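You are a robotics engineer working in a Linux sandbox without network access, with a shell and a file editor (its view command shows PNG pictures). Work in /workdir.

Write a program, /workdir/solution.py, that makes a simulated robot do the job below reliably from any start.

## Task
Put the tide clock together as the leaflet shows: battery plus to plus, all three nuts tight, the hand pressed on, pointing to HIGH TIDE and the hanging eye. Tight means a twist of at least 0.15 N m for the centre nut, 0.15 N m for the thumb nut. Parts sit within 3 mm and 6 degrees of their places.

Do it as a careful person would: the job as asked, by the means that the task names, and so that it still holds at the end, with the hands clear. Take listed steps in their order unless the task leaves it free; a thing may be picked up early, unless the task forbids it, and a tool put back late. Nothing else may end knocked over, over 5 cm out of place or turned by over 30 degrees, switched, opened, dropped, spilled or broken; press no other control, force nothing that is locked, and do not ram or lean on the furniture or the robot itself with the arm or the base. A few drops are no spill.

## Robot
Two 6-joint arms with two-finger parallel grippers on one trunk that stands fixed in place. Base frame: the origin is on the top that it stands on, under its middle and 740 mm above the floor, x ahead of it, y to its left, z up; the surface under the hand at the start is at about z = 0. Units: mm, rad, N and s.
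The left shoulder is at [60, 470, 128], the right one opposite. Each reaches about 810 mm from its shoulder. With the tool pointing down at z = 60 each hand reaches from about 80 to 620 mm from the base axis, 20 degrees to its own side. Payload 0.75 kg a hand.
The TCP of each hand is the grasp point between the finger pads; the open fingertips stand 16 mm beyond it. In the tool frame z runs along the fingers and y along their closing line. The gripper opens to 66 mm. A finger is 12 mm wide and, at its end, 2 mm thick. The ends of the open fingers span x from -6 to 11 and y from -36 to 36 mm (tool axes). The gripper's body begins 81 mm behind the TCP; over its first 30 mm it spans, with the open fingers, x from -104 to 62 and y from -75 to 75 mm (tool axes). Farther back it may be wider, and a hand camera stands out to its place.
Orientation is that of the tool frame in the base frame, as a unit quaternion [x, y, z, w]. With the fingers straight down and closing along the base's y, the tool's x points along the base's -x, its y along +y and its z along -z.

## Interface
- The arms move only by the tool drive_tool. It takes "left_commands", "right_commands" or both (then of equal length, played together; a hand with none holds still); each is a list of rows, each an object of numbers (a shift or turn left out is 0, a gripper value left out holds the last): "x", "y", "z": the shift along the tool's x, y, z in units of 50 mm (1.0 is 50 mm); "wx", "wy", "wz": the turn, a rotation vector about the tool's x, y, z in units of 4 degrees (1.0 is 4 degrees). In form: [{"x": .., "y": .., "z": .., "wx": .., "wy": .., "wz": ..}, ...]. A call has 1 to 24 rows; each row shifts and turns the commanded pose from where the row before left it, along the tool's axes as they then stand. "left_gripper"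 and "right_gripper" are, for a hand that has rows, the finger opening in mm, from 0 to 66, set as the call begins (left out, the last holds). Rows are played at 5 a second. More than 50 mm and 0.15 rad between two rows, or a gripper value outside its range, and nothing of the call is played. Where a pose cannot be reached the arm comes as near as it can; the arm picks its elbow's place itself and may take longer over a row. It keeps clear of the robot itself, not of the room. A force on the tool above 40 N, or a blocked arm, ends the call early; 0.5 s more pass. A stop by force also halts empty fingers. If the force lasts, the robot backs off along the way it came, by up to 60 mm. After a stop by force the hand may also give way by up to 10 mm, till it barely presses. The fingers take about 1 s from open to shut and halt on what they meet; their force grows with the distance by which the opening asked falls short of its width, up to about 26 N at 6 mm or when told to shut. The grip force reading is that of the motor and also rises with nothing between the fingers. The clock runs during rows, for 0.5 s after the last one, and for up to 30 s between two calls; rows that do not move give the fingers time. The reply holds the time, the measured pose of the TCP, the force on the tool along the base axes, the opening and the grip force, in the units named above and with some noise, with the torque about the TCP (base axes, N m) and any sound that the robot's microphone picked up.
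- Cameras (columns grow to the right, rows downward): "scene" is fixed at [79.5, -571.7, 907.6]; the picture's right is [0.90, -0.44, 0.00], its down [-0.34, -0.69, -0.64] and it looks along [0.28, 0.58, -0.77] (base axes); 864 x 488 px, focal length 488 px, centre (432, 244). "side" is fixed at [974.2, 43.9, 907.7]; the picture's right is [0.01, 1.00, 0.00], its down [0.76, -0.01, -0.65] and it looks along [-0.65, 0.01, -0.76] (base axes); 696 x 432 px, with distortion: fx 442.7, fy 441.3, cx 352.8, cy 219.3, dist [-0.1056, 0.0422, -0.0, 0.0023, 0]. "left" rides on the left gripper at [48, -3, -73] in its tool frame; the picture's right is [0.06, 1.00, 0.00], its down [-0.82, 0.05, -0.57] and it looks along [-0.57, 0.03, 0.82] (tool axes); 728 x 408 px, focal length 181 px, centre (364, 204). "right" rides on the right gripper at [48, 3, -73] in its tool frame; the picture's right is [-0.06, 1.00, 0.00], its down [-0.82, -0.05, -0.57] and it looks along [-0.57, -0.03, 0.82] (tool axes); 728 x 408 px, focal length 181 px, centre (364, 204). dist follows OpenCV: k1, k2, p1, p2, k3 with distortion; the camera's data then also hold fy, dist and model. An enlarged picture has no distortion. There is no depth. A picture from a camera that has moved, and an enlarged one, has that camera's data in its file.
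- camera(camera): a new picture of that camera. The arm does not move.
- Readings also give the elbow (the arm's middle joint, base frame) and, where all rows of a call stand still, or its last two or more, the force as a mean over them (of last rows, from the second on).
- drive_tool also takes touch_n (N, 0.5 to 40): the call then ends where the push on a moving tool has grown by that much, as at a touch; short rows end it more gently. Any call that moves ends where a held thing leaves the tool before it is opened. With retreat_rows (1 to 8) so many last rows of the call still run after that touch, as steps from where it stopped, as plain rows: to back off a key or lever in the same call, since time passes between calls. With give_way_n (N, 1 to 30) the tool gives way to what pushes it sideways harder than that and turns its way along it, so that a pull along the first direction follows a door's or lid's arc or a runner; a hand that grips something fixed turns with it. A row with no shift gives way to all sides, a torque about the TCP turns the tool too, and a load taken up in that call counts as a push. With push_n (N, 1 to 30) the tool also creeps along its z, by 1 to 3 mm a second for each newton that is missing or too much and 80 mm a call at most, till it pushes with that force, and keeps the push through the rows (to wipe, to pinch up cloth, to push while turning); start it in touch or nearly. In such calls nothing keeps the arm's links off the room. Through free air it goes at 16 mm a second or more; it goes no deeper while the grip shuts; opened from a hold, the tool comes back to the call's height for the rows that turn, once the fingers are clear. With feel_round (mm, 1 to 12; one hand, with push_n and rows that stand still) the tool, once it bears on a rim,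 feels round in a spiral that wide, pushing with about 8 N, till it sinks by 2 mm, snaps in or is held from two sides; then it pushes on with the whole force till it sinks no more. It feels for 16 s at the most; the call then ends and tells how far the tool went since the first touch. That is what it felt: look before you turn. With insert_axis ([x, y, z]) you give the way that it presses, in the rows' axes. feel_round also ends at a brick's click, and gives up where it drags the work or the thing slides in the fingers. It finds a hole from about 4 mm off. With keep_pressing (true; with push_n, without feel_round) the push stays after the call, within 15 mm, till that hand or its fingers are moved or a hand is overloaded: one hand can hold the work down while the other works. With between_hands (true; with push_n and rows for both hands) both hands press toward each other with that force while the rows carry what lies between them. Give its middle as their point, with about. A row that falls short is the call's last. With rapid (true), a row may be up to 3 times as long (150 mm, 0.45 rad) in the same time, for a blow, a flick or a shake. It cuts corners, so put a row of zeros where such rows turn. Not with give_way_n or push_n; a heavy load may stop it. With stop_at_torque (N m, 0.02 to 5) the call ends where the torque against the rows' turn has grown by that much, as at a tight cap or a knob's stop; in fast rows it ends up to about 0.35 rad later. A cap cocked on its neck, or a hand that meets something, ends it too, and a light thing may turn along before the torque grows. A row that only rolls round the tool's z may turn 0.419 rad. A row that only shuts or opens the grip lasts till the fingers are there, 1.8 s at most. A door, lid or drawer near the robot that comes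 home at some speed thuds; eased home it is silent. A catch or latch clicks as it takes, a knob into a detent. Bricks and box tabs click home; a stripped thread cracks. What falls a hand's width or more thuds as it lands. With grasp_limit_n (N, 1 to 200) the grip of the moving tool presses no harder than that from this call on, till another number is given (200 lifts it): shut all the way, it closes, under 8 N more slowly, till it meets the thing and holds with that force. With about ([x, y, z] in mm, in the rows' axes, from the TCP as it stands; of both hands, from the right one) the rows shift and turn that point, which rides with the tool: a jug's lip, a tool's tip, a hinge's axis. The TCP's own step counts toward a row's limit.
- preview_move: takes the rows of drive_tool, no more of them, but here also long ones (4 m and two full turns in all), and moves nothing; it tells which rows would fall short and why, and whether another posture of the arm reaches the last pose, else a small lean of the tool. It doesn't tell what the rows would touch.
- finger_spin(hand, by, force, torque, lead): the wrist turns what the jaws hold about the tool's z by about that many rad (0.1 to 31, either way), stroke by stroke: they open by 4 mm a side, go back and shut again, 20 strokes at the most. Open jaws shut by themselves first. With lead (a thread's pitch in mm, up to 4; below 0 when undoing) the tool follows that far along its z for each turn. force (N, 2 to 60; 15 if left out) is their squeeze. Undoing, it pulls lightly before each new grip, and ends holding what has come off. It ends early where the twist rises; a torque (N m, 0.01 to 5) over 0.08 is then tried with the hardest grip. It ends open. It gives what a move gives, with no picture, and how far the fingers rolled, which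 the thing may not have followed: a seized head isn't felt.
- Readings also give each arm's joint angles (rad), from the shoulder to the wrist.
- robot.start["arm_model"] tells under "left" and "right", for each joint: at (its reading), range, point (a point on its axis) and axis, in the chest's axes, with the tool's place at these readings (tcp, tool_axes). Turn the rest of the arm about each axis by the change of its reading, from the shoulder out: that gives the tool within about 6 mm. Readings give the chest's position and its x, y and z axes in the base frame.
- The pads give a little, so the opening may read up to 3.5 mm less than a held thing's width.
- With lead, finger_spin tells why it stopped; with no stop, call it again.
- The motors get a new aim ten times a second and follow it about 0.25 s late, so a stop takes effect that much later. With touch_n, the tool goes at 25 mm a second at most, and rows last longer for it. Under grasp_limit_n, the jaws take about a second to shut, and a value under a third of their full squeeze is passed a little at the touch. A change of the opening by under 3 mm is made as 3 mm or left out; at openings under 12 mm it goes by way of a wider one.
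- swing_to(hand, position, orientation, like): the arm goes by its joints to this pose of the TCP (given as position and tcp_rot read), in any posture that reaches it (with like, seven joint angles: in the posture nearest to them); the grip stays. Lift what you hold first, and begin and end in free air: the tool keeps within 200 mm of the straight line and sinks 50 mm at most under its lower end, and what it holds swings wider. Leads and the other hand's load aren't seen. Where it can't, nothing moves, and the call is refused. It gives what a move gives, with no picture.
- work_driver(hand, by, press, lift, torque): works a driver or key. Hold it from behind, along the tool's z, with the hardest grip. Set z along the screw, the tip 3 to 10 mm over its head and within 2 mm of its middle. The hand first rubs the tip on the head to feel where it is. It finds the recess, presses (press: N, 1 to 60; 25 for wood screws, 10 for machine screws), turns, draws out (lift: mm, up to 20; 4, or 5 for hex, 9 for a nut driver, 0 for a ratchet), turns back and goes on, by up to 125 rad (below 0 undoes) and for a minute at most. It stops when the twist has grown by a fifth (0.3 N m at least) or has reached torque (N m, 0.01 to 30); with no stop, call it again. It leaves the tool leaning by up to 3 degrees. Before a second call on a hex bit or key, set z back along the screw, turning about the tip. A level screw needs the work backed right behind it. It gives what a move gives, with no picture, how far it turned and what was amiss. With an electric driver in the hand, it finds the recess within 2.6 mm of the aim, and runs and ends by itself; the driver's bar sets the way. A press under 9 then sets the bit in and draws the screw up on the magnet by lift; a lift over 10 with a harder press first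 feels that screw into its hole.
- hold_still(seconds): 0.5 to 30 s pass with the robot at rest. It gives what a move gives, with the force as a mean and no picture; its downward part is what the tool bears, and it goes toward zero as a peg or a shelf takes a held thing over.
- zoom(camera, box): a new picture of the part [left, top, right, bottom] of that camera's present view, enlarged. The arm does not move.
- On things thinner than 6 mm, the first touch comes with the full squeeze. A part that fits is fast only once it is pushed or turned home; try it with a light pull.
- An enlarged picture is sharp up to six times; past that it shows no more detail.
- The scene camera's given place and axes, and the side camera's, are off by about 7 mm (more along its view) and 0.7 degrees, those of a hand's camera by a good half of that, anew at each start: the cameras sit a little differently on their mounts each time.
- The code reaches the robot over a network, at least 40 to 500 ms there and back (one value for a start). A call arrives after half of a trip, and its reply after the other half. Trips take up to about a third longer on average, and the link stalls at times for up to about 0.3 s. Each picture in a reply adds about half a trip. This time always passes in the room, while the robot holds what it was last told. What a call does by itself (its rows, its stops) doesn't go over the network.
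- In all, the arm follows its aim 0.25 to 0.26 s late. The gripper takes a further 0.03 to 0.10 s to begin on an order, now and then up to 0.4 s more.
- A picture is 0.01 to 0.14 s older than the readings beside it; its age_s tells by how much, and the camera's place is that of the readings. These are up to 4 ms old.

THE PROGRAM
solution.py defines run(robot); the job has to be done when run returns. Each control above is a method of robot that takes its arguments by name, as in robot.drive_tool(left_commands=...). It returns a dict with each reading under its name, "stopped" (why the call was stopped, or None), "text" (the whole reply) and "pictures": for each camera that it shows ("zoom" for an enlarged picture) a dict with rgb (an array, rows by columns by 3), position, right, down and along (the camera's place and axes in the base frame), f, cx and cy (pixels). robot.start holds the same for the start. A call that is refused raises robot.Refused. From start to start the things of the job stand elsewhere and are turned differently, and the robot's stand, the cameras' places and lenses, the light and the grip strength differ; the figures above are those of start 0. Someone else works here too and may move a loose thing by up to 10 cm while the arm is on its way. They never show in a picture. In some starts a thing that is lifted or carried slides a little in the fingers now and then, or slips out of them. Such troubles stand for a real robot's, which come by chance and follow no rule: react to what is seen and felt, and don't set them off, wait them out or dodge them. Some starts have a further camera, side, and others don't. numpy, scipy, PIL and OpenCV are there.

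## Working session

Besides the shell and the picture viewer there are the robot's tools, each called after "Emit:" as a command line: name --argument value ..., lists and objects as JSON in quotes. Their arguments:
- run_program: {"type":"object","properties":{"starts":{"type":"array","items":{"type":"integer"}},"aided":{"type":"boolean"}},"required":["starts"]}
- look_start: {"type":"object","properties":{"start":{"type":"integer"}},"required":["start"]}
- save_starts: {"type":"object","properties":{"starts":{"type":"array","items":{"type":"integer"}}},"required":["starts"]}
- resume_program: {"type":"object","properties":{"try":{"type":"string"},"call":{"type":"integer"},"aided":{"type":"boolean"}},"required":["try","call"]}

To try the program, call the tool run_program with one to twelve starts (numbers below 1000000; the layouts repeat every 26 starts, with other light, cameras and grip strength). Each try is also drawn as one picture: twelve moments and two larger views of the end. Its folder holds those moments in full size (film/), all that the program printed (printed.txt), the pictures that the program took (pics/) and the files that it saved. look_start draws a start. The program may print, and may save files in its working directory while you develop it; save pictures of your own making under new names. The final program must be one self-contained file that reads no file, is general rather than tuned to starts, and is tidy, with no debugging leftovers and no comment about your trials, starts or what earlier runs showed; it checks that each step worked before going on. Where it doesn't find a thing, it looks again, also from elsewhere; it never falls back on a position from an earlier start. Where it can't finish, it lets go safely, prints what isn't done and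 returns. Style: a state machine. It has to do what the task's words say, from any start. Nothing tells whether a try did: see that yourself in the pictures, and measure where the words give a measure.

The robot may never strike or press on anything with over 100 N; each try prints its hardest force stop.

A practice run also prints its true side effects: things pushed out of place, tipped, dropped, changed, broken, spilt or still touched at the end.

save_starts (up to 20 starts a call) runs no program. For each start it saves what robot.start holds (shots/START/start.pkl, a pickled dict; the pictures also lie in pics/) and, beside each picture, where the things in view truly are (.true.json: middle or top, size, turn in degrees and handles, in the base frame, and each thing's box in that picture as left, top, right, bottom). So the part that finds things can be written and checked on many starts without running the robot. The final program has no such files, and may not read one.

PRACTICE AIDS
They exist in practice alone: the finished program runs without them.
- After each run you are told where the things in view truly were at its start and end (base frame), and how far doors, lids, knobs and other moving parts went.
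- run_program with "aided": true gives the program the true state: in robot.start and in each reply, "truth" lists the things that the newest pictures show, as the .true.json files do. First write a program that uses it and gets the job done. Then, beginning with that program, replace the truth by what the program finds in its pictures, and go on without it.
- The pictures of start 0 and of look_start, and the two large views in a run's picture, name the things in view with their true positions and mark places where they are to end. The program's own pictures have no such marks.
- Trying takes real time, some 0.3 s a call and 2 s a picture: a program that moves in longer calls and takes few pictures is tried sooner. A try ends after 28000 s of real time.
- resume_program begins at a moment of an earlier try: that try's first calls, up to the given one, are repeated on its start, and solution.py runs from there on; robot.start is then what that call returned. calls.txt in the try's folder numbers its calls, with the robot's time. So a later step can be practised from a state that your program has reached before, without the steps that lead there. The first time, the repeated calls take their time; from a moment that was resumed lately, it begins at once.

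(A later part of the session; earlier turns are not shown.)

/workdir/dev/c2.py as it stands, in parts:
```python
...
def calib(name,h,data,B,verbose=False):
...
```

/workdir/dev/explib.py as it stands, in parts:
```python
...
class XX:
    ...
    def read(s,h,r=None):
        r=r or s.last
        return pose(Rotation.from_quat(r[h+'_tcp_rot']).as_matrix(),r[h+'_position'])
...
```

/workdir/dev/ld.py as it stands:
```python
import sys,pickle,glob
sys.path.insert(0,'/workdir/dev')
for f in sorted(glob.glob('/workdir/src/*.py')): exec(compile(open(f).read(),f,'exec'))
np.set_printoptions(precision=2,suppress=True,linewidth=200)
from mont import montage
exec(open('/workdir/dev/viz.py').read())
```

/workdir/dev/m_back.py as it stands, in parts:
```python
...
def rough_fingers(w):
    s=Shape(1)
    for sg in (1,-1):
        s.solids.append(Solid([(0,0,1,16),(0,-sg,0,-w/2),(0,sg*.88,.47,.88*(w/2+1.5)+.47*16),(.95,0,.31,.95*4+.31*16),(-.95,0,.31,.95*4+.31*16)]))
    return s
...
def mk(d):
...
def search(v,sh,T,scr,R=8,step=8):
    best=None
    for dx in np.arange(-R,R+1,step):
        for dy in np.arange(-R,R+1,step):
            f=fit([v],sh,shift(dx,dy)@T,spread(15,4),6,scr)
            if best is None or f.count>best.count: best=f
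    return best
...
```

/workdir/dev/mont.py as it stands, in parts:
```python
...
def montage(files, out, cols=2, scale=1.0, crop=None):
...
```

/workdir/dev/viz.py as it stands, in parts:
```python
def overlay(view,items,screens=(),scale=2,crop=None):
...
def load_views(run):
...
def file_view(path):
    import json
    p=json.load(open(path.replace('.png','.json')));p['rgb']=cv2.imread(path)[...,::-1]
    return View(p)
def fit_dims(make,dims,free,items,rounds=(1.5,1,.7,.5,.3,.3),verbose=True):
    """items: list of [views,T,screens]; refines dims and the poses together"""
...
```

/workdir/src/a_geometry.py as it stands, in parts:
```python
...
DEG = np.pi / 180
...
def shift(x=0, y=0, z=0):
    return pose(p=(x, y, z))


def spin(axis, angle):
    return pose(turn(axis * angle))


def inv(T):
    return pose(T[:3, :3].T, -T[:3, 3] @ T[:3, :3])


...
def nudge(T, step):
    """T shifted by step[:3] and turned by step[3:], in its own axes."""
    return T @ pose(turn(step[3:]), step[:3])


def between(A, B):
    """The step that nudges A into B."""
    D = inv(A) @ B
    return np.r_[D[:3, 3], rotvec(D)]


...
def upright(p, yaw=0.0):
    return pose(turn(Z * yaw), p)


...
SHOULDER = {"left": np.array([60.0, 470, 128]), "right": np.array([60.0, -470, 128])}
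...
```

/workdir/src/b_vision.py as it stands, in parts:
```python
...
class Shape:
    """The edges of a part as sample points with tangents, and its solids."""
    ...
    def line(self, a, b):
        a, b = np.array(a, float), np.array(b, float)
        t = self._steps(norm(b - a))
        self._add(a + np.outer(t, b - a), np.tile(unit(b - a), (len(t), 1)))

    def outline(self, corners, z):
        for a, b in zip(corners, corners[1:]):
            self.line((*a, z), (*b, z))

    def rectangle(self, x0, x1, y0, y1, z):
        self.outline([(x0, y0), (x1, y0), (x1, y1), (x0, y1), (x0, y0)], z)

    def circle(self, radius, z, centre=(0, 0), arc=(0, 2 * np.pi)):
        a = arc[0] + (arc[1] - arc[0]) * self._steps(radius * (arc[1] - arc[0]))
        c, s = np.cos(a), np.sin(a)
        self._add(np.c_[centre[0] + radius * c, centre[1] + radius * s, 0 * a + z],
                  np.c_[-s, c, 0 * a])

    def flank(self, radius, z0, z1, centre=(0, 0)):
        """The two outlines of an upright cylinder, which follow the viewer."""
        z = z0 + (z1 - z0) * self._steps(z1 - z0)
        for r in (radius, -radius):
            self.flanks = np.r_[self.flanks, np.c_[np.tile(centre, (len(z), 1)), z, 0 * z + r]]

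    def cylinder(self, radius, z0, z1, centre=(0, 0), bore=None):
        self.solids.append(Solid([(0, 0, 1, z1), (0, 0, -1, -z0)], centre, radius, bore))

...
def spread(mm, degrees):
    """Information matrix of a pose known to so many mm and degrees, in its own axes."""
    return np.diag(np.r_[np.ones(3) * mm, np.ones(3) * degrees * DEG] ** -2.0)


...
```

Emit:
run_program --starts '[1,2,3,4]' --aided true

```text
start 1: the program ran to its end; ended at 195 s after 92 calls; force stops 0; side effects: none; picture: runs/007_start1/film.png
truly, at the start (base frame, mm): tide clock back middle [265.0, 37.0, 35.0], turned -91.0 degrees; clock movement middle [318.0, 473.0, 31.0], turned -133.0 degrees; tide dial middle [343.0, 306.0, 26.0], turned -92.0 degrees; porthole rim middle [325.0, -165.0, 27.0], turned 146.0 degrees; battery middle [114.0, 243.0, 7.0], turned -57.0 degrees; centre nut middle [41.0, -72.0, 6.0], turned -162.0 degrees; clock hand middle [344.0, 195.0, 14.0], turned 97.0 degrees; thumb nut middle [90.0, -157.0, 7.0], turned -13.0 degrees; thumb nut middle [159.0, -167.0, 15.0], turned -91.0 degrees; movement board middle [294.0, 328.0, 10.0], turned -92.0 degrees; porthole board middle [285.0, -210.0, 4.0], turned -90.0 degrees; toy piano key C5 middle [782.0, -449.0, 119.0], slid to -0.0 (shut 0.0, open 8.0); toy piano key C5 sharp middle [796.0, -408.0, 125.0], slid to -0.0 (shut 0.0, open 8.0); toy piano key D5 middle [810.0, -449.0, 119.0], slid to -0.0 (shut 0.0, open 8.0); tide clock leaflet middle [550.0, 50.0, 133.0], turned -90.0 degrees; toy piano key D5 sharp middle [824.0, -408.0, 125.0], slid to -0.0 (shut 0.0, open 8.0)
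truly, at the end (base frame, mm): tide clock back middle [265.0, 37.0, 35.0], turned -91.0 degrees; clock movement middle [318.0, 473.0, 31.0], turned -133.0 degrees; tide dial middle [343.0, 306.0, 26.0], turned -92.0 degrees; porthole rim middle [325.0, -165.0, 27.0], turned 146.0 degrees; battery middle [114.0, 243.0, 7.0], turned -57.0 degrees; centre nut middle [41.0, -72.0, 6.0], turned -162.0 degrees; clock hand middle [344.0, 195.0, 14.0], turned 97.0 degrees; thumb nut middle [90.0, -157.0, 7.0], turned -13.0 degrees; thumb nut middle [159.0, -167.0, 15.0], turned -91.0 degrees; movement board middle [294.0, 328.0, 10.0], turned -92.0 degrees; porthole board middle [285.0, -210.0, 4.0], turned -90.0 degrees; toy piano key C5 middle [782.0, -449.0, 119.0], slid to -0.0 (shut 0.0, open 8.0); toy piano key C5 sharp middle [796.0, -408.0, 125.0], slid to -0.0 (shut 0.0, open 8.0); toy piano key D5 middle [810.0, -449.0, 119.0], slid to -0.0 (shut 0.0, open 8.0)
truly, parts that move: toy piano key C5 slides from 0 (shut) to 8 (open) mm: -0 at the start, -0 to -0 on the way, -0 at the end; toy piano key C5 sharp slides from 0 (shut) to 8 (open) mm: -0 at the start, -0 to -0 on the way, -0 at the end; toy piano key D5 slides from 0 (shut) to 8 (open) mm: -0 at the start, -0 to -0 on the way, -0 at the end; toy piano key D5 sharp slides from 0 (shut) to 8 (open) mm: -0 at the start, -0 to -0 on the way, -0 at the end; toy piano key E5 slides from 0 (shut) to 8 (open) mm: -0 at the start, -0 to -0 on the way, -0 at the end
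8.4 327.4 226.6] err [ 4.94 -1.31 -6.84] [-5.3 26.6 -9.9  4.2 -5.7 -0.7] F [3.2, -0.3, 0.2] w 65.6 0.0
 t 124.7 pos [ 446.5 -471.   200.9] err [-3.5 -1.   0.9] [ -3.6 -10.6  10.7   2.    1.9  -1.8] F [-4.4, 0.4, -1.5] w 65.9 0.0
 t 127.5 pos [ 447.7 -471.2  201.4] err [-2.3 -1.2  1.4] [-4.1 -6.7  4.   2.   4.7 -2.3] F [-3.5, -0.7, -1.7] w 20.5 0.1
 t 130.3 pos [ 448.7 -471.7  201.5] err [-1.3 -1.7  1.5] [-4.4 -7.4  4.6  0.  -1.2 -2.4] F [-2.1, -0.5, -0.7] w 65.6 0.0
 t 135.8 pos [ 401.  -289.5  158.1] err [ 1.77 -1.38  2.14] [-1.8 -6.3 -7.1 -8.  -3.4  3.1] F [-1.2, -0.4, 1.1] w 65.6 0.0
 t 138.0 pos [ 340.6 -341.6  169.6] err [ 1.02 -0.79 -3.07] [ -0.6  15.3  -5.7  -4.5   4.6 -10.4] F [3.1, -1.1, -0.6] w 65.6 0.1
 t 145.5 pos [316.3 -15.1 218. ] err [-1.   -1.35 -3.71] [  5.6  -5.7  23.6 -14.2  -6.2  -3.9] F [-3.0, -8.1, -3.5] w 65.6 0.0
 t 153.0 pos [ 223.5 -307.7  160.3] err [ 1.55 -1.19  0.57] [-2.3  1.4 -8.1 -9.4  0.   0.8] F [3.0, 0.3, 1.2] w 65.6 0.1
 t 156.0 pos [ 338.3 -172.   130.4] err [ 0.37 -2.16 -0.39] [ -2.6  -6.5   3.3 -10.4  -6.    4.7] F [-4.2, -1.0, -0.2] w 65.6 0.2
 t 159.0 pos [301.5 -40.8 158.9] err [ 0.29 -1.94 -2.4 ] [  2.   -3.4  10.4 -12.6  -6.2   3.4] F [-2.7, -5.1, -1.9] w 65.6 0.1
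 t 162.2 pos [ 396.2 -213.6  151.4] err [ 3.21  1.65 -9.93] [  4.9  27.5 -13.   -9.9  -7.5  10.4] F [5.1, 1.9, -0.9] w 65.6 0.1
 t 165.1 pos [ 239.8 -218.   150.8] err [ 2.24  1.45 -1.67] [  6.2  13.9 -11.  -12.4  -6.9  -0. ] F [3.7, -0.1, -0.3] w 65.6 0.0
 t 168.2 pos [324.4 -85.1 189.2] err [-0.65 -4.17 -3.81] [  0.5 -10.2  22.4 -14.4 -12.   -5.8] F [-3.5, -2.7, -1.5] w 65.6 0.1
 t 170.8 pos [ 276.9 -168.9  115.9] err [ 0.6  -0.65 -6.44] [  4.   17.3  -6.1 -22.6  -1.4  11.8] F [3.2, 2.2, -0.8] w 65.6 0.0
 t 173.4 pos [ 347.8 -198.5  149.2] err [-1.84 -2.18 -0.1 ] [ -0.3 -11.5   6.7 -14.7  -5.3   8.1] F [-4.7, -2.1, 0.7] w 65.6 0.0
 t 176.1 pos [ 401.  -279.3  228.6] err [  1.19   0.11 -10.27] [ 2.8 25.   1.  -7.   4.3 -3.5] F [-0.3, 0.5, -2.6] w 65.6 0.1
 t 179.5 pos [274.8 -50.9 124.7] err [ 2.26 -0.86  0.99] [ -1.   -1.7  -3.8 -15.4   0.   -4.1] F [-0.1, 1.3, 1.5] w 65.6 0.0
 t 183.4 pos [ 227.6 -297.1  198.5] err [ 2.08  0.55 -0.19] [ 14.6   3.7  -6.7 -16.4 -14.5  11. ] F [2.8, 0.4, 1.0] w 65.6 0.1
 t 187.0 pos [373.2 -65.5 203.3] err [ 0.95 -2.39 -0.96] [ -0.9  -0.9   2.5 -10.3   3.9   0.9] F [-6.9, -5.9, -3.7] w 65.6 0.0
 t 190.1 pos [215.8  43.4 190.2] err [ 0.76  0.48 -5.4 ] [  4.1  15.1  -9.1 -14.5   6.6  -2.9] F [-0.5, -1.4, 0.2] w 65.6 0.0

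start 2: the program ran to its end; ended at 193 s after 86 calls; force stops 0; side effects: none; picture: runs/007_start2/film.png
truly, at the start (base frame, mm): tide clock back middle [305.0, 100.0, 35.0], turned -90.0 degrees; clock movement middle [279.0, 454.0, 33.0], turned 38.0 degrees; tide dial middle [394.0, 346.0, 26.0], turned -91.0 degrees; porthole rim middle [300.0, -214.0, 27.0], turned -12.0 degrees; battery middle [320.0, 263.0, 15.0], turned 41.0 degrees; centre nut middle [300.0, -39.0, 14.0], turned -64.0 degrees; clock hand middle [459.0, 414.0, 14.0], turned -63.0 degrees; thumb nut middle [532.0, -161.0, 7.0], turned -109.0 degrees; thumb nut middle [476.0, -155.0, 9.0], turned -35.0 degrees; porthole board middle [335.0, -160.0, 4.0], turned -90.0 degrees; movement board middle [344.0, 367.0, 10.0], turned -91.0 degrees; tide clock leaflet middle [600.0, 100.0, 133.0], turned -90.0 degrees
truly, at the end (base frame, mm): tide clock back middle [305.0, 100.0, 35.0], turned -90.0 degrees; clock movement middle [279.0, 454.0, 33.0], turned 38.0 degrees; tide dial middle [394.0, 346.0, 26.0], turned -91.0 degrees; porthole rim middle [300.0, -214.0, 27.0], turned -12.0 degrees; battery middle [320.0, 263.0, 15.0], turned 41.0 degrees; centre nut middle [300.0, -39.0, 14.0], turned -64.0 degrees; clock hand middle [459.0, 414.0, 14.0], turned -63.0 degrees; thumb nut middle [532.0, -161.0, 7.0], turned -109.0 degrees; thumb nut middle [476.0, -155.0, 9.0], turned -35.0 degrees; movement board middle [344.0, 367.0, 10.0], turned -91.0 degrees; porthole board middle [335.0, -160.0, 4.0], turned -90.0 degrees
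truly, parts that move: toy piano key C5 slides from 0 (shut) to 8 (open) mm: -0 at the start, -0 to -0 on the way, -0 at the end; toy piano key C5 sharp slides from 0 (shut) to 8 (open) mm: -0 at the start, -0 to -0 on the way, -0 at the end; toy piano key D5 slides from 0 (shut) to 8 (open) mm: -0 at the start, -0 to -0 on the way, -0 at the end; toy piano key D5 sharp slides from 0 (shut) to 8 (open) mm: -0 at the start, -0 to -0 on the way, -0 at the end
2.1 175.5] err [-0.77 -0.76  0.02] [-5.4 -0.6  0.1  7.4 -1.4 -5.6] F [-4.3, 4.7, -1.6] w 65.5 0.2
 t 119.5 pos [ 446.  -472.5  197.1] err [-4.  -2.5 -2.9] [-17.8  -7.1  19.1  21.9  -3.6 -19.4] F [-3.6, 0.5, -1.7] w 66.0 0.0
 t 122.9 pos [ 447.9 -471.5  197.1] err [-2.1 -1.5 -2.9] [-16.2  -2.1  12.7  24.   -4.1 -18. ] F [-3.8, -0.3, -2.7] w 20.2 0.1
 t 127.2 pos [ 447.5 -471.4  196.9] err [-2.5 -1.4 -3.1] [-15.9  -2.1  13.3  23.9  -2.8 -17.7] F [2.4, -0.5, 1.3] w 65.8 0.1
 t 132.6 pos [ 369.7 -113.8  235.8] err [-3.76 -4.58  2.36] [ -5.5 -22.4  27.    6.4  -2.8  -5.6] F [-3.7, -3.1, -2.3] w 65.8 0.1
 t 136.3 pos [ 401.1 -287.7  150.8] err [ 1.87  0.42 -5.16] [-1.9 23.  -1.9 11.9  4.8 -5.1] F [3.8, -0.1, -0.9] w 65.8 0.0
 t 139.1 pos [ 342.1 -341.1  171.1] err [ 2.52 -0.29 -1.57] [ -9.6  22.5  -2.1  20.2  12.1 -18.5] F [3.8, -0.2, -0.2] w 65.8 0.1
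 t 144.2 pos [315.3 -17.9 225.8] err [-2.   -4.15  4.09] [ -2.7 -21.4  21.3   3.5  -3.5  -4.6] F [-2.9, -5.7, -2.6] w 65.8 0.1
 t 147.3 pos [392.6 -46.3 235.1] err [-1.74 -2.65  4.34] [ -2.5 -17.9  17.7   3.   -2.8  -3.3] F [-1.5, -1.7, 0.0] w 65.8 0.1
 t 150.5 pos [304.6 -38.9 153.2] err [ 3.39 -0.04 -8.1 ] [-7.2 20.8 -4.9  5.   2.3 -8.9] F [4.0, 3.7, 0.6] w 65.8 0.1
 t 154.4 pos [ 395.2 -215.2  167.3] err [2.21 0.05 5.97] [-2.4 -6.7 -9.4  5.   4.1 -1.7] F [0.4, 0.4, 1.0] w 65.8 0.1
 t 158.0 pos [323.8 -85.1 181.7] err [ -1.25  -4.17 -11.31] [ -8.5   9.2  22.   12.9   1.7 -15.6] F [-0.4, -0.6, -1.7] w 65.8 0.1
 t 161.1 pos [ 275.8 -165.6  122.2] err [-0.5   2.65 -0.14] [  2.2   9.   -5.2  12.7   6.8 -10.8] F [3.8, 1.7, 0.1] w 65.8 0.2
 t 164.4 pos [ 345.5 -197.   151.5] err [-4.14 -0.68  2.2 ] [ -0.9 -12.3  17.1   9.8   4.5  -5.7] F [-4.4, -0.5, 1.2] w 65.8 0.1
 t 167.6 pos [ 399.6 -280.5  229.4] err [-0.21 -1.09 -9.47] [-10.4  16.7  20.6  18.6   0.  -21.2] F [0.4, 1.0, -1.0] w 65.8 0.1
 t 171.2 pos [ 225.9 -300.4  199.5] err [ 0.38 -2.75  0.81] [-31.1  -2.1   4.1  16.8  20.6 -33.8] F [3.0, -0.1, 1.1] w 65.8 0.0
 t 175.5 pos [370.7 -67.8 208.7] err [-1.55 -4.69  4.44] [ -6.4 -24.6  26.4   4.9  -7.8  -8.5] F [-5.3, -4.7, -3.3] w 65.8 0.1
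 t 180.5 pos [ 258.9 -358.1  224.5] err [ 1.23 -3.05  0.77] [-23.   10.9  -0.9   9.8  17.1 -22.1] F [3.6, 1.1, 0.8] w 65.8 0.0
 t 183.8 pos [ 242.4 -210.8  193.2] err [-0.89 -1.54  8.35] [-11.  -21.   -5.3   1.   18.9  -6.4] F [0.7, -0.2, 2.2] w 65.8 0.0
 t 187.4 pos [ 362.7 -371.6  135.2] err [-2.54 -0.05  2.18] [ -8.7  -4.3  12.7  15.   10.4 -12. ] F [-3.5, 2.2, -0.1] w 65.8 0.1

start 3: the program ran to its end; ended at 191 s after 88 calls; force stops 0; side effects: none; picture: runs/007_start3/film.png
truly, at the start (base frame, mm): tide clock back middle [337.0, 134.0, 35.0], turned -96.0 degrees; clock movement middle [348.0, 537.0, 31.0], turned -27.0 degrees; tide dial middle [386.0, 370.0, 26.0], turned -90.0 degrees; porthole rim middle [352.0, -218.0, 27.0], turned 2.0 degrees; battery middle [196.0, 308.0, 13.0], turned -168.0 degrees; centre nut middle [318.0, 8.0, 6.0], turned -72.0 degrees; clock hand middle [253.0, 504.0, 14.0], turned 97.0 degrees; thumb nut middle [181.0, -161.0, 10.0], turned 48.0 degrees; thumb nut middle [557.0, -147.0, 7.0], turned -78.0 degrees; movement board middle [336.0, 390.0, 10.0], turned -90.0 degrees; porthole board middle [321.0, -173.0, 4.0], turned -88.0 degrees; tide clock leaflet middle [596.0, 111.0, 133.0], turned -93.0 degrees
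truly, at the end (base frame, mm): tide clock back middle [337.0, 134.0, 35.0], turned -96.0 degrees; clock movement middle [348.0, 537.0, 31.0], turned -27.0 degrees; tide dial middle [386.0, 370.0, 26.0], turned -90.0 degrees; porthole rim middle [352.0, -218.0, 27.0], turned 2.0 degrees; battery middle [196.0, 308.0, 13.0], turned -168.0 degrees; centre nut middle [318.0, 8.0, 6.0], turned -72.0 degrees; clock hand middle [253.0, 504.0, 14.0], turned 97.0 degrees; thumb nut middle [181.0, -161.0, 10.0], turned 48.0 degrees; thumb nut middle [557.0, -147.0, 7.0], turned -78.0 degrees; movement board middle [336.0, 390.0, 10.0], turned -90.0 degrees; porthole board middle [321.0, -173.0, 4.0], turned -88.0 degrees; tide clock leaflet middle [596.0, 111.0, 133.0], turned -93.0 degrees
truly, parts that move: toy piano key C5 slides from 0 (shut) to 8 (open) mm: -0 at the start, -0 to -0 on the way, -0 at the end; toy piano key C5 sharp slides from 0 (shut) to 8 (open) mm: -0 at the start, -0 to -0 on the way, -0 at the end; toy piano key D5 slides from 0 (shut) to 8 (open) mm: -0 at the start, -0 to -0 on the way, -0 at the end; toy piano key D5 sharp slides from 0 (shut) to 8 (open) mm: -0 at the start, -0 to -0 on the way, -0 at the end
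 [377.4 327.9 227.6] err [ 3.94 -0.81 -5.84] [ -5.4  21.   -6.9   8.4  -5.5 -10.2] F [4.2, -1.1, -0.3] w 66.1 0.1
 t 116.6 pos [ 447.  -470.8  201.4] err [-3.  -0.8  1.4] [-1.  -7.7  5.3 -2.   6.4 -4.9] F [-4.2, -0.4, -1.5] w 66.1 0.0
 t 119.8 pos [ 447.7 -469.9  201.3] err [-2.3  0.1  1.3] [-0.8 -6.7  4.3  2.   4.4 -4.9] F [-4.3, -0.1, -1.8] w 19.8 0.0
 t 123.6 pos [ 447.6 -469.9  201.4] err [-2.4  0.1  1.4] [-0.8 -5.7  2.7  2.   7.  -4.9] F [0.6, -0.2, 0.4] w 66.1 0.1
 t 129.5 pos [ 399.3 -288.4  159. ] err [ 0.07 -0.28  3.04] [ 1.  -8.9 -5.8 -8.8 -0.   2.8] F [1.9, 0.4, 1.5] w 66.1 0.2
 t 132.2 pos [ 341.5 -340.4  170. ] err [ 1.92  0.41 -2.67] [ 3.2 12.3 -4.1 -0.4 -4.4 -5.1] F [3.9, 1.0, -0.3] w 66.1 0.1
 t 137.1 pos [316.6 -16.4 217.2] err [-0.7  -2.65 -4.51] [  3.2  -0.2   9.7 -14.9   3.8   5.2] F [-2.5, -3.6, -1.1] w 66.1 0.1
 t 139.9 pos [393.4 -45.3 227.7] err [-0.94 -1.65 -3.06] [  5.4  -6.9  16.1 -18.8  -6.7   4.2] F [-5.7, -4.9, -2.8] w 66.1 0.1
 t 143.1 pos [304.  -39.  147.1] err [  2.79  -0.14 -14.2 ] [  1.1  30.7  -7.4 -27.5   2.   11.5] F [2.9, 3.7, 0.6] w 66.1 0.0
 t 146.8 pos [ 393.1 -215.1  164.2] err [0.11 0.15 2.87] [  3.7 -14.8  -0.5 -10.4 -13.1   4. ] F [0.3, 0.9, 0.8] w 66.1 0.0
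 t 150.2 pos [324.4 -82.2 175.7] err [ -0.65  -1.27 -17.31] [  2.9  27.6   7.6 -18.3   2.4   7.5] F [0.7, -0.8, -2.6] w 66.1 0.1
 t 154.6 pos [239.4  54.2 221.5] err [-0.84 -0.38 -4.66] [  6.2   4.3   7.8 -13.9   0.9   3.6] F [-2.8, -8.2, -4.0] w 66.1 0.1
 t 159.8 pos [ 276.2 -167.   117.1] err [-0.1   1.25 -5.24] [  6.8  16.9  -7.  -18.2  -4.1  14.1] F [4.1, 3.2, -0.6] w 66.1 0.0
 t 163.5 pos [ 396.8 -279.6  238.9] err [-3.01 -0.19  0.03] [  3.6 -12.   11.3  -6.6  -5.4   6. ] F [-4.0, -0.4, -1.7] w 66.1 0.0
 t 167.2 pos [370.4 -66.1 201.3] err [-1.85 -2.99 -2.96] [  3.5  -6.7  14.5 -15.7  -1.    1.7] F [-4.3, -3.6, -1.5] w 66.1 0.1
 t 169.9 pos [391.2 -35.4 211.5] err [ 0.37 -1.81 -2.52] [  1.9  -4.3  13.1 -14.2  -2.8   5.1] F [-6.1, -6.6, -4.2] w 66.1 0.2
 t 175.0 pos [ 258.4 -356.3  223.6] err [ 0.73 -1.25 -0.13] [-2.8  9.  -6.6 -4.7  7.2 -5.9] F [3.7, -1.2, 1.7] w 66.1 0.0
 t 178.1 pos [ 244.  -210.3  187.9] err [ 0.71 -1.04  3.05] [ -2.2  -9.5  -5.7 -14.3   0.7  -7.1] F [1.2, -0.8, 1.9] w 66.1 0.1
 t 181.8 pos [ 362.7 -371.6  134.2] err [-2.54 -0.05  1.18] [ -1.7 -10.6   9.2  -1.   -0.    2.9] F [-4.5, 1.7, -0.1] w 66.1 0.1
 t 185.7 pos [ 383.1 -117.2  134.1] err [-2.26 -3.46 -2.24] [ -2.1  -6.3  10.7 -13.4   0.7   1.2] F [-3.5, -1.8, -1.0] w 66.1 0.0

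start 4: the program ran to its end; ended at 158 s after 86 calls; force stops 0; side effects: none; picture: runs/007_start4/film.png
truly, at the start (base frame, mm): tide clock back middle [305.0, 100.0, 35.0], turned -90.0 degrees; clock movement middle [250.0, 478.0, 33.0], turned -122.0 degrees; tide dial middle [385.0, 340.0, 26.0], turned -90.0 degrees; porthole rim middle [338.0, -205.0, 27.0], turned 25.0 degrees; battery middle [321.0, 257.0, 15.0], turned 150.0 degrees; centre nut middle [327.0, -26.0, 10.0], turned -18.0 degrees; clock hand middle [397.0, 482.0, 14.0], turned -80.0 degrees; thumb nut middle [465.0, 38.0, 7.0], turned 34.0 degrees; thumb nut middle [55.0, -108.0, 7.0], turned -140.0 degrees; movement board middle [335.0, 360.0, 10.0], turned -90.0 degrees; porthole board middle [298.0, -165.0, 4.0], turned -93.0 degrees; tide clock leaflet middle [595.0, 75.0, 133.0], turned -90.0 degrees; toy piano key C5 middle [832.0, -399.0, 119.0], slid to -0.0 (shut 0.0, open 8.0)
truly, at the end (base frame, mm): tide clock back middle [305.0, 100.0, 35.0], turned -90.0 degrees; clock movement middle [250.0, 478.0, 33.0], turned -122.0 degrees; tide dial middle [385.0, 340.0, 26.0], turned -90.0 degrees; porthole rim middle [338.0, -205.0, 27.0], turned 25.0 degrees; battery middle [321.0, 257.0, 15.0], turned 150.0 degrees; centre nut middle [327.0, -26.0, 10.0], turned -18.0 degrees; clock hand middle [397.0, 482.0, 14.0], turned -80.0 degrees; thumb nut middle [465.0, 38.0, 7.0], turned 34.0 degrees; thumb nut middle [55.0, -108.0, 7.0], turned -140.0 degrees; movement board middle [335.0, 360.0, 10.0], turned -90.0 degrees; porthole board middle [298.0, -165.0, 4.0], turned -93.0 degrees
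truly, parts that move: toy piano key C5 slides from 0 (shut) to 8 (open) mm: -0 at the start, -0 to -0 on the way, -0 at the end; toy piano key C5 sharp slides from 0 (shut) to 8 (open) mm: -0 at the start, -0 to -0 on the way, -0 at the end; toy piano key D5 slides from 0 (shut) to 8 (open) mm: -0 at the start, -0 to -0 on the way, -0 at the end; toy piano key D5 sharp slides from 0 (shut) to 8 (open) mm: -0 at the start, -0 to -0 on the way, -0 at the end
os [338.   92.9 174.1] err [-0.27  0.04 -1.38] [-5.6  3.4 -1.8 12.4  2.8 -3.7] F [-3.5, 4.0, -2.1] w 65.6 0.0
 t 98.9 pos [ 446.2 -469.5  199.7] err [-3.8  0.5 -0.3] [ 1.3 -8.6 12.2  0.   2.4  1.3] F [-5.0, 0.2, -1.5] w 66.0 0.0
 t 101.7 pos [ 447.8 -469.3  200.2] err [-2.2  0.7  0.2] [ 1.8 -8.7 10.7 -0.  -3.9  1.8] F [-1.5, 0.6, 0.4] w 20.4 0.1
 t 104.4 pos [ 448.2 -469.2  200.5] err [-1.8  0.8  0.5] [ 2.1 -7.5  8.  -0.  -2.6  2.1] F [-3.3, -0.2, -2.1] w 66.0 0.1
 t 109.1 pos [ 373.8 -112.1  231. ] err [ 0.34 -2.88 -2.44] [  0.1  -1.8   4.8 -15.6   2.    6.2] F [-5.7, -3.3, -2.2] w 66.0 0.0
 t 112.1 pos [ 403.4 -287.5  149.1] err [ 4.17  0.62 -6.86] [  4.2  22.5 -13.9  -7.7  -9.8  11.1] F [4.5, 0.1, -2.1] w 66.0 0.0
 t 114.2 pos [ 341.6 -341.3  169.9] err [ 2.02 -0.49 -2.77] [-0.6 13.4 -4.3 -0.5 -1.8 -2.6] F [4.7, -0.1, -0.2] w 66.0 0.0
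 t 118.6 pos [318.  -16.5 217. ] err [ 0.7  -2.75 -4.71] [  0.1   1.2  10.  -11.6   2.2  -2.1] F [-2.7, -5.5, -2.5] w 66.0 0.2
 t 120.9 pos [392.9 -42.8 227.9] err [-1.44  0.85 -2.86] [  8.2   2.1   1.4 -15.4   0.8   8.5] F [-6.6, -5.4, -4.0] w 66.0 0.0
 t 123.5 pos [304.7 -40.2 147.1] err [  3.49  -1.34 -14.2 ] [ -1.5  28.9  -4.5 -20.9   2.2   2.9] F [3.9, 4.2, 0.7] w 66.0 0.0
 t 126.6 pos [ 396.1 -215.3  164.3] err [ 3.11 -0.05  2.97] [  1.2  -2.8 -17.4 -13.3  -2.4  10.8] F [0.7, 1.0, 1.7] w 66.0 0.0
 t 129.6 pos [326.2 -83.2 176.4] err [  1.15  -2.27 -16.61] [ -2.3  29.4   3.8 -14.3   7.9   1.1] F [0.2, 0.6, -1.1] w 66.0 0.1
 t 131.9 pos [ 276.4 -166.2  117.5] err [ 0.1   2.05 -4.84] [  8.3  18.5  -9.9 -16.5  -2.7   9.6] F [3.9, 2.5, 0.0] w 66.0 0.1
 t 134.5 pos [ 347.5 -196.6  149. ] err [-2.14 -0.28 -0.3 ] [  4.1  -9.9   4.5 -12.2  -8.7   9.6] F [-3.9, -0.6, -0.3] w 66.0 0.1
 t 137.0 pos [ 399.9 -278.7  228.5] err [  0.09   0.71 -10.37] [ 3.9 16.3 12.7 -4.7 -7.5  0. ] F [0.1, -1.1, -2.0] w 66.0 0.0
 t 139.8 pos [ 227.7 -298.1  201. ] err [ 2.18 -0.45  2.31] [  2.6   6.7 -15.5 -13.5   3.9   0.8] F [2.6, -0.3, 1.6] w 66.0 0.0
 t 143.3 pos [374.7 -63.9 203.2] err [ 2.45 -0.79 -1.06] [  1.2   3.6  -6.6 -15.9   0.4   5.5] F [-5.1, -3.6, -3.1] w 66.0 0.1
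 t 147.7 pos [ 260.  -355.8  222.9] err [ 2.33 -0.75 -0.83] [ 2.7  8.  -6.4 -5.6 -5.3 -0.7] F [3.8, 0.1, 0.6] w 66.0 0.1
 t 150.2 pos [ 244.8 -211.6  188.3] err [ 1.51 -2.34  3.45] [ -8.4 -12.4  -3.2  -9.9   2.5  -9.1] F [0.3, 0.5, 2.2] w 66.0 0.0
 t 153.1 pos [ 364.  -370.1  134. ] err [-1.24  1.45  0.98] [  3.6 -10.    7.4   1.6  -6.4   4.3] F [-2.9, 1.5, 0.1] w 66.0 0.1
```

```bash
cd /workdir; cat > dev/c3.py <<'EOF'
exec(open('/workdir/dev/m_back.py').read().split("if __name__")[0])
D=pickle.load(open('/workdir/tmp/back.pkl','rb'));sh=mk(D)
exec(open('/workdir/dev/c2.py').read().split("if __name__")[0].split('\n',1)[1])
for s in map(int,sys.argv[1:]):
    run=f'007_start{s}';V=load_views(run)
    t=[t for v in V for t in v.truth if t['name']=='tide clock back'][0]
    T0=upright([*t['centre'][:2],0],(t['yaw']+90)*DEG)@shift(-8.5)
    for h in SHOULDER:
        res=[];E=np.eye(4)
        for v in [v for v in V if v.side==h][3:]:
            scr=[(rough_fingers(66),v.tcp,4)]
            f=search(v,sh,E@T0,scr,6,6)
            if f.share<.8: f=search(v,sh,T0,scr,24,8)
            f=max([fit([v],sh,nudge(f.T,np.random.randn(6)*[1.5,1.5,1.5,.02,.02,.01]),spread(50,20),3,scr) for _ in range(4)],key=lambda f:f.count)
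            if f.share>.75 and f.count>200: res.append((v.T,v.tcp,inv(v.T)@f.T,f.information));E=f.T@inv(T0)
        print('   raw err',np.mean([between(T0,r[0]@r[2]) for r in res],0)*[1,1,1,57.3,57.3,57.3])
        calib(run,h,res,T0)
        pickle.dump((res,T0),open(f'/workdir/tmp/cal_{s}_{h}.pkl','wb'))
EOF
export OMP_NUM_THREADS=1 OPENBLAS_NUM_THREADS=1; python3 dev/c3.py 1 2 > tmp/o1 & python3 dev/c3.py 3 4 > tmp/o2; wait; cat tmp/o1 tmp/o2
```

```text
   raw err [ 1.87  6.75  4.39  0.63  0.46 -1.72]
007_start1 left 15 off [ -3.91  11.74 -23.9  -31.84] sag [-0. -0.  0. -0.] mount [-6.38  0.1   6.26  2.29 -3.91] base [-7.8   0.47  0.12  1.74 11.82 -2.07] 
     mad [0.17 0.11 0.17 0.03 0.06 0.03]
007_start1 left 15 off [ -2.79  11.56 -23.49 -31.36] sag [-0.31 -0.84 -1.12 -0.41] mount [-6.37  0.09  6.41  2.37 -3.87] base [-8.14  0.73  0.39  2.52 11.95 -1.59] 
     mad [0.15 0.11 0.14 0.05 0.07 0.02]
   raw err [ 1.67 -0.73  0.69 -0.06  0.76 -1.17]
007_start1 right 15 off [ -2.9   -2.63   7.11 -21.99] sag [-0. -0. -0.  0.] mount [-0.95 -0.89  1.77  5.29  4.78] base [ 1.02 -0.19 -0.39  0.53  4.44  3.15] 
     mad [0.1  0.12 0.12 0.08 0.01 0.02]
007_start1 right 15 off [ -1.3   -2.44   7.02 -21.99] sag [-0.02 -0.41  1.23  1.75] mount [-1.   -0.94  2.04  4.97  4.99] base [ 0.99 -0.25 -0.34  1.55  3.69  3.01] 
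     mad [0.12 0.18 0.15 0.09 0.02 0.03]
   raw err [ 4.62 -7.8  -0.34 -0.59 -2.56 -2.55]
007_start2 left 15 off [ -7.53 -21.49  44.51 -40.21] sag [-0.  0.  0.  0.] mount [ 1.55  2.1   2.24 -1.25  3.35] base [ 6.86  1.07 -1.02 -3.39  9.05  7.16] 
     mad [0.13 0.12 0.13 0.03 0.06 0.02]
007_start2 left 15 off [-15.19 -22.19  44.07 -39.51] sag [-0.13  2.1   7.7   5.41] mount [ 1.62  2.1   3.75 -1.22  2.84] base [ 6.71  1.17  0.56 -5.46  6.71  7.8 ] 
     mad [0.09 0.13 0.08 0.07 0.05 0.02]
   raw err [-5.81 -5.65  3.75 -0.34  2.09  0.59]
007_start2 right 9 off [ -5.82  -5.91 -36.83 -11.46] sag [-0.  0.  0. -0.] mount [ 0.68  2.13  5.91 -0.1   5.24] base [-9.41 -0.85  0.12  0.69  3.1   1.34] 
     mad [0.11 0.11 0.1  0.03 0.03 0.02]
007_start2 right 9 off [-11.4   -6.76 -36.74 -11.75] sag [-0.22  1.03 -4.14 -2.81] mount [ 1.17  2.26  5.84 -0.21  3.84] base [-9.79 -0.87  0.92 -2.54  4.68  1.13] 
     mad [0.06 0.13 0.11 0.05 0.02 0.02]
   raw err [-1.87 11.77 -4.11  1.5   1.73 -0.54]
007_start3 left 16 off [ -5.83   3.19 -38.27 -16.51] sag [ 0.  0. -0. -0.] mount [ 3.69  2.   -3.76  0.92 -5.13] base [-8.53  1.26 -0.38  1.34  0.79 -7.01] 
     mad [0.07 0.17 0.18 0.07 0.04 0.01]
007_start3 left 16 off [ -8.73   3.12 -38.8  -16.48] sag [ 0.2   1.1   2.2  -0.88] mount [ 3.69  2.   -3.65  0.85 -5.18] base [-8.43  1.15 -0.17  0.31 -0.17 -6.99] 
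     mad [0.03 0.18 0.18 0.06 0.04 0.01]
   raw err [ 1.43 -9.68 -4.24 -1.71 -0.33  1.34]
007_start3 right 8 off [ -5.19  33.56 -16.08  -7.01] sag [ 0. -0.  0. -0.] mount [ 1.72  2.13  5.12 -0.11 -2.56] base [-10.25   0.91   0.39  -3.63  -2.79 -16.57] 
     mad [0.12 0.25 0.12 0.1  0.06 0.02]
007_start3 right 8 off [  1.61  34.41 -15.2   -8.08] sag [ 0.15 -1.57  0.26 -0.46] mount [ 1.36  2.51  4.37  1.19 -0.59] base [ -9.68   1.44  -0.97  -1.41  -3.21 -16.94] 
     mad [0.1  0.23 0.14 0.14 0.02 0.04]
   raw err [-2.53 -2.79 -0.17 -0.75  0.54 -0.29]
007_start4 left 16 off [ -2.01  11.69   0.85 -11.53] sag [ 0. -0. -0. -0.] mount [ 6.01  1.51 -3.11  1.95  1.34] base [-0.33 -0.07 -0.07  1.32 -5.64 -4.32] 
     mad [0.08 0.11 0.13 0.1  0.04 0.03]
007_start4 left 16 off [  1.37  12.17   0.97 -12.19] sag [ 0.24 -0.55 -9.36 -7.19] mount [ 5.9   1.5  -5.26  1.86  1.96] base [ 0.11 -0.33 -2.27  3.73 -3.48 -4.95] 
     mad [0.1  0.09 0.14 0.08 0.05 0.03]
   raw err [  1.22 -16.09  -8.97  -1.85  -0.91   0.38]
007_start4 right 6 off [  1.18  42.09  -9.56 -13.69] sag [-0. -0.  0.  0.] mount [-8.56 -1.45  5.52 -3.3   0.52] base [-0.04 -2.53 -0.62  0.14 -3.04 -9.65] 
     mad [0.08 0.08 0.08 0.06 0.02 0.03]
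007_start4 right 6 off [ 12.4   45.46  -8.21 -14.77] sag [ 0.15 -2.67 17.07  9.48] mount [-9.29 -1.89  6.39 -0.57  0.66] base [ -0.04  -2.67  -0.46   3.63  -2.96 -10.48] 
     mad [0.07 0.15 0.14 0.03 0.03 0.03]
```

```bash
cd /workdir
cat > dev/m_parts.py <<'EOF'
exec(open('/workdir/dev/m_back.py').read().split("D=dict")[0])
def O(d): return type('o',(),d)
def battery(d):
    g=O(d);s=Shape(1.0)
    s.flank(g.r,-g.l+.5,g.l-.5);s.cylinder(g.r,-g.l,g.l)
    s.circle(g.re,-g.l);s.circle(g.re,g.l);s.circle(g.r,g.band)
    return s
def movement(d):
    g=O(d);s=Shape(1.5);a=g.a
    s.rectangle(g.o-a,g.o+a,-a,a,g.h);s.rectangle(g.o-a,g.o+a,-a,a,0);s.box(g.o-a,g.o+a,-a,a,0,g.h)
    for x in(-a,a):
        for y in(-a,a): s.line((g.o+x,y,0),(g.o+x,y,g.h))
    s.spacing=.8
    s.flank(g.r1,g.h,g.h1);s.cylinder(g.r1,0,g.h1);s.circle(g.r1,g.h)
    s.flank(g.r2,g.h1+1.5,g.h2);s.cylinder(g.r2,0,g.h2);s.circle(g.r2,g.h2)
    s.flank(g.r3,g.h2,g.h3-1);s.cylinder(g.r3,0,g.h3-1);s.circle(g.r3,g.h3-1)
    return s
def dial(d):
    g=O(d);s=Shape(3)
    for r in(g.R,g.r1,g.r2): s.circle(r,g.t)
    s.cylinder(g.R,0,g.t);s.spacing=1
    s.circle(g.rh,g.h);s.circle(g.rh,g.t);s.circle(g.rb,g.h);s.flank(g.rh,g.t,g.h);s.cylinder(g.rh,0,g.h)
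    s.spacing=.7
    s.outline([(g.t1,g.tw),(g.t0,0),(g.t1,-g.tw),(g.t1,g.tw)],g.t)
    return s
def nut(d):
    g=O(d);s=Shape(.8)
    s.circle(g.R,g.h);s.circle(g.rb,g.h);s.flank(g.Rk,0,g.h);s.cylinder(g.R,0,g.h,bore=g.rb)
    s.spacing=1.5;s.circle(g.Rb,0)
    return s
def hand(d):
    g=O(d);s=Shape(.8)
    s.circle(g.R,g.h);s.flank(g.R,g.t,g.h);s.cylinder(g.R,0,g.h)
    s.circle(g.R,0,arc=(.6,2.6));s.circle(g.R,0,arc=(-2.6,-.6))
    for sg in(1,-1):
        s.line((7,sg*g.w0,g.t),(g.L,sg*g.w1,g.t));s.line((-7,sg*g.w2,g.t),(-g.B,sg*g.w3,g.t))
    s.line((-g.B,-g.w3,g.t),(-g.B,g.w3,g.t));s.line((g.L,-g.w1,g.t),(g.L,g.w1,g.t))
    return s
def rim(d):
    g=O(d);s=Shape(3)
    s.circle(g.ri,g.h);s.circle(g.ri,g.z0);s.circle(g.ro,g.z0);s.cylinder(g.ro,g.z0,g.h,bore=g.ri);s.cylinder(g.rl,g.hl-1,g.hl,bore=g.ri)
    for sg in(1,-1):
        s.spacing=3;a=sg*np.pi/2
        s.circle(g.rl,g.hl,arc=(a+.2,a+np.pi-.2));c=(0,sg*g.e);s.spacing=1
        s.circle(g.re,g.he,c,(a-2.1,a+2.1));s.circle(g.re,g.hb,c,(a-2.1,a+2.1));s.circle(g.rb,g.he,c);s.cylinder(g.re,g.hb,g.he,c,g.rb)
        s.box(-g.w,g.w,*sorted((sg*52,sg*64)),g.hb,g.he)
        for x in(-g.w,g.w):
            for z in(g.hb,g.he): s.line((x,sg*55,z),(x,sg*62,z))
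    return s
def fingers(d,w):
    g=O(d);s=Shape(.7)
    for sg in(1,-1):
        y=sg*(w/2+g.y0)
        s.line((g.xp,y,16),(g.xm,y,16));s.line((g.xp,y,16),(g.xp,y+sg*g.t,16))
        s.line((g.xm,y,16),(g.xm-g.sm*25,y+sg*g.si*25,-9))
        s.line((g.xp,y+sg*g.t,16),(g.xp+g.sp*25,y+sg*(g.t+g.so*25),-9))
    return s
DIMS=dict(battery=dict(r=7,re=7,l=24.5,band=12.5),movement=dict(a=22,o=9,h=18,r1=4,h1=37,r2=2.75,h2=42,r3=1.5,h3=50),
 dial=dict(R=49,r1=46,r2=31,t=2,rh=10,h=11,rb=4.3,t0=34,t1=45,tw=5.5),cnut=dict(R=11,Rk=11.3,Rb=11,h=11,rb=4.3),tnut=dict(R=11.5,Rk=11.8,Rb=11.5,h=13,rb=3.3),
 hand=dict(R=7,h=10,t=1.2,w0=3.4,w1=.5,w2=3.2,w3=4.5,L=40,B=16),rim=dict(ri=50,ro=53.5,rl=54.5,h=38,hl=37,z0=0,e=69,re=10,he=38,hb=30,rb=3.4,w=8))
def multi(v,sh,T,scr,n=30,s=(5,5,3,.04,.04,.06)):
    rng=np.random.default_rng(0)
    return max([fit([v],sh,nudge(T,rng.normal(size=6)*s),spread(8,6),5,scr) for _ in range(n)],key=lambda f:f.count)
if __name__=='__main__':
    V=load_views('004_start0');W=load_views('006_start0');fv=lambda i:file_view(f'/workdir/runs/005_start0/pics/{i:03d}_zoom.png')
    jobs=dict(battery=(battery,V[20:22],upright([348,264,15],18*DEG)@spin(Y,np.pi/2),['r']),
      dial=(dial,V[22:24]+[W[0]],upright([385,340,20]),['R','t']),
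      movement=(movement,V[24:26]+[fv(9),fv(10)],shift(254,509,30)@spin(X,-14*DEG)@spin(Z,-76*DEG)@shift(-9,0,-25),['a','h1']),
      hand=(hand,V[26:28]+[fv(4)],upright([515,487,0],1*DEG),['R']),
      rim=(rim,V[28:30]+[fv(36),fv(46),W[6]],upright([360,-149,8],-90*DEG),['e','h']),
      cnut=(nut,V[30:32]+[W[5]],upright([357,-56,8]),['R','h']),tnut=(nut,V[34:36]+[fv(41)],upright([198,-306,8]),['R','h']))
    ims=[]
    for name in sys.argv[1:]:
        mk,views,T,fixed=jobs[name];d=DIMS[name];items=[]
        for v in views:
            scr=[(rough_fingers(66),v.tcp,4)] if hasattr(v,'tcp') else []
            f=multi(v,mk(d),T,scr);items.append([[v],f.T,scr])
        print(name,end=' ');d=fit_dims(mk,d,[k for k in d if k not in fixed],items,rounds=(2,1.5,1,.7,.5,.3))
        ims+=[overlay(it[0][0],[(mk(d),it[1])],it[2],1,(124,0,604,408)) for it in (items[0],items[-1])]
    montage(ims,'/workdir/tmp/a.png',5,.8)
EOF
OMP_NUM_THREADS=1 python3 dev/m_parts.py battery dial movement hand rim cnut tnut
```

```text
battery share 0.82 re=7.14(0.06) l=25.42(0.06) band=11.59(0.05)
dial share 0.66 r1=45.80(0.03) r2=32.29(0.03) rh=10.27(0.02) h=11.02(0.04) rb=4.07(0.03) t0=32.45(0.14) t1=45.68(0.06) tw=6.69(0.06)
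movement share 0.83 o=9.00(0.03) h=18.58(0.07) r1=3.71(0.02) r2=2.78(0.02) h2=42.03(0.11) r3=1.62(0.02) h3=49.58(0.12)
hand share 0.95 h=9.83(0.10) t=1.65(0.07) w0=3.74(0.03) w1=0.61(0.03) w2=3.36(0.05) w3=4.99(0.05) L=39.96(0.22) B=16.15(0.05)
rim share 0.73 ri=50.94(0.03) ro=54.17(0.05) rl=55.47(0.03) hl=36.91(0.03) z0=0.78(0.05) re=10.07(0.02) he=37.94(0.04) hb=30.01(0.05) rb=3.41(0.02) w=8.77(0.03)
cnut share 0.95 Rk=10.91(10.00) Rb=10.79(10.00) rb=4.31(0.01)
tnut share 0.7 Rk=11.39(10.00) Rb=11.57(0.07) rb=3.31(0.02)
```

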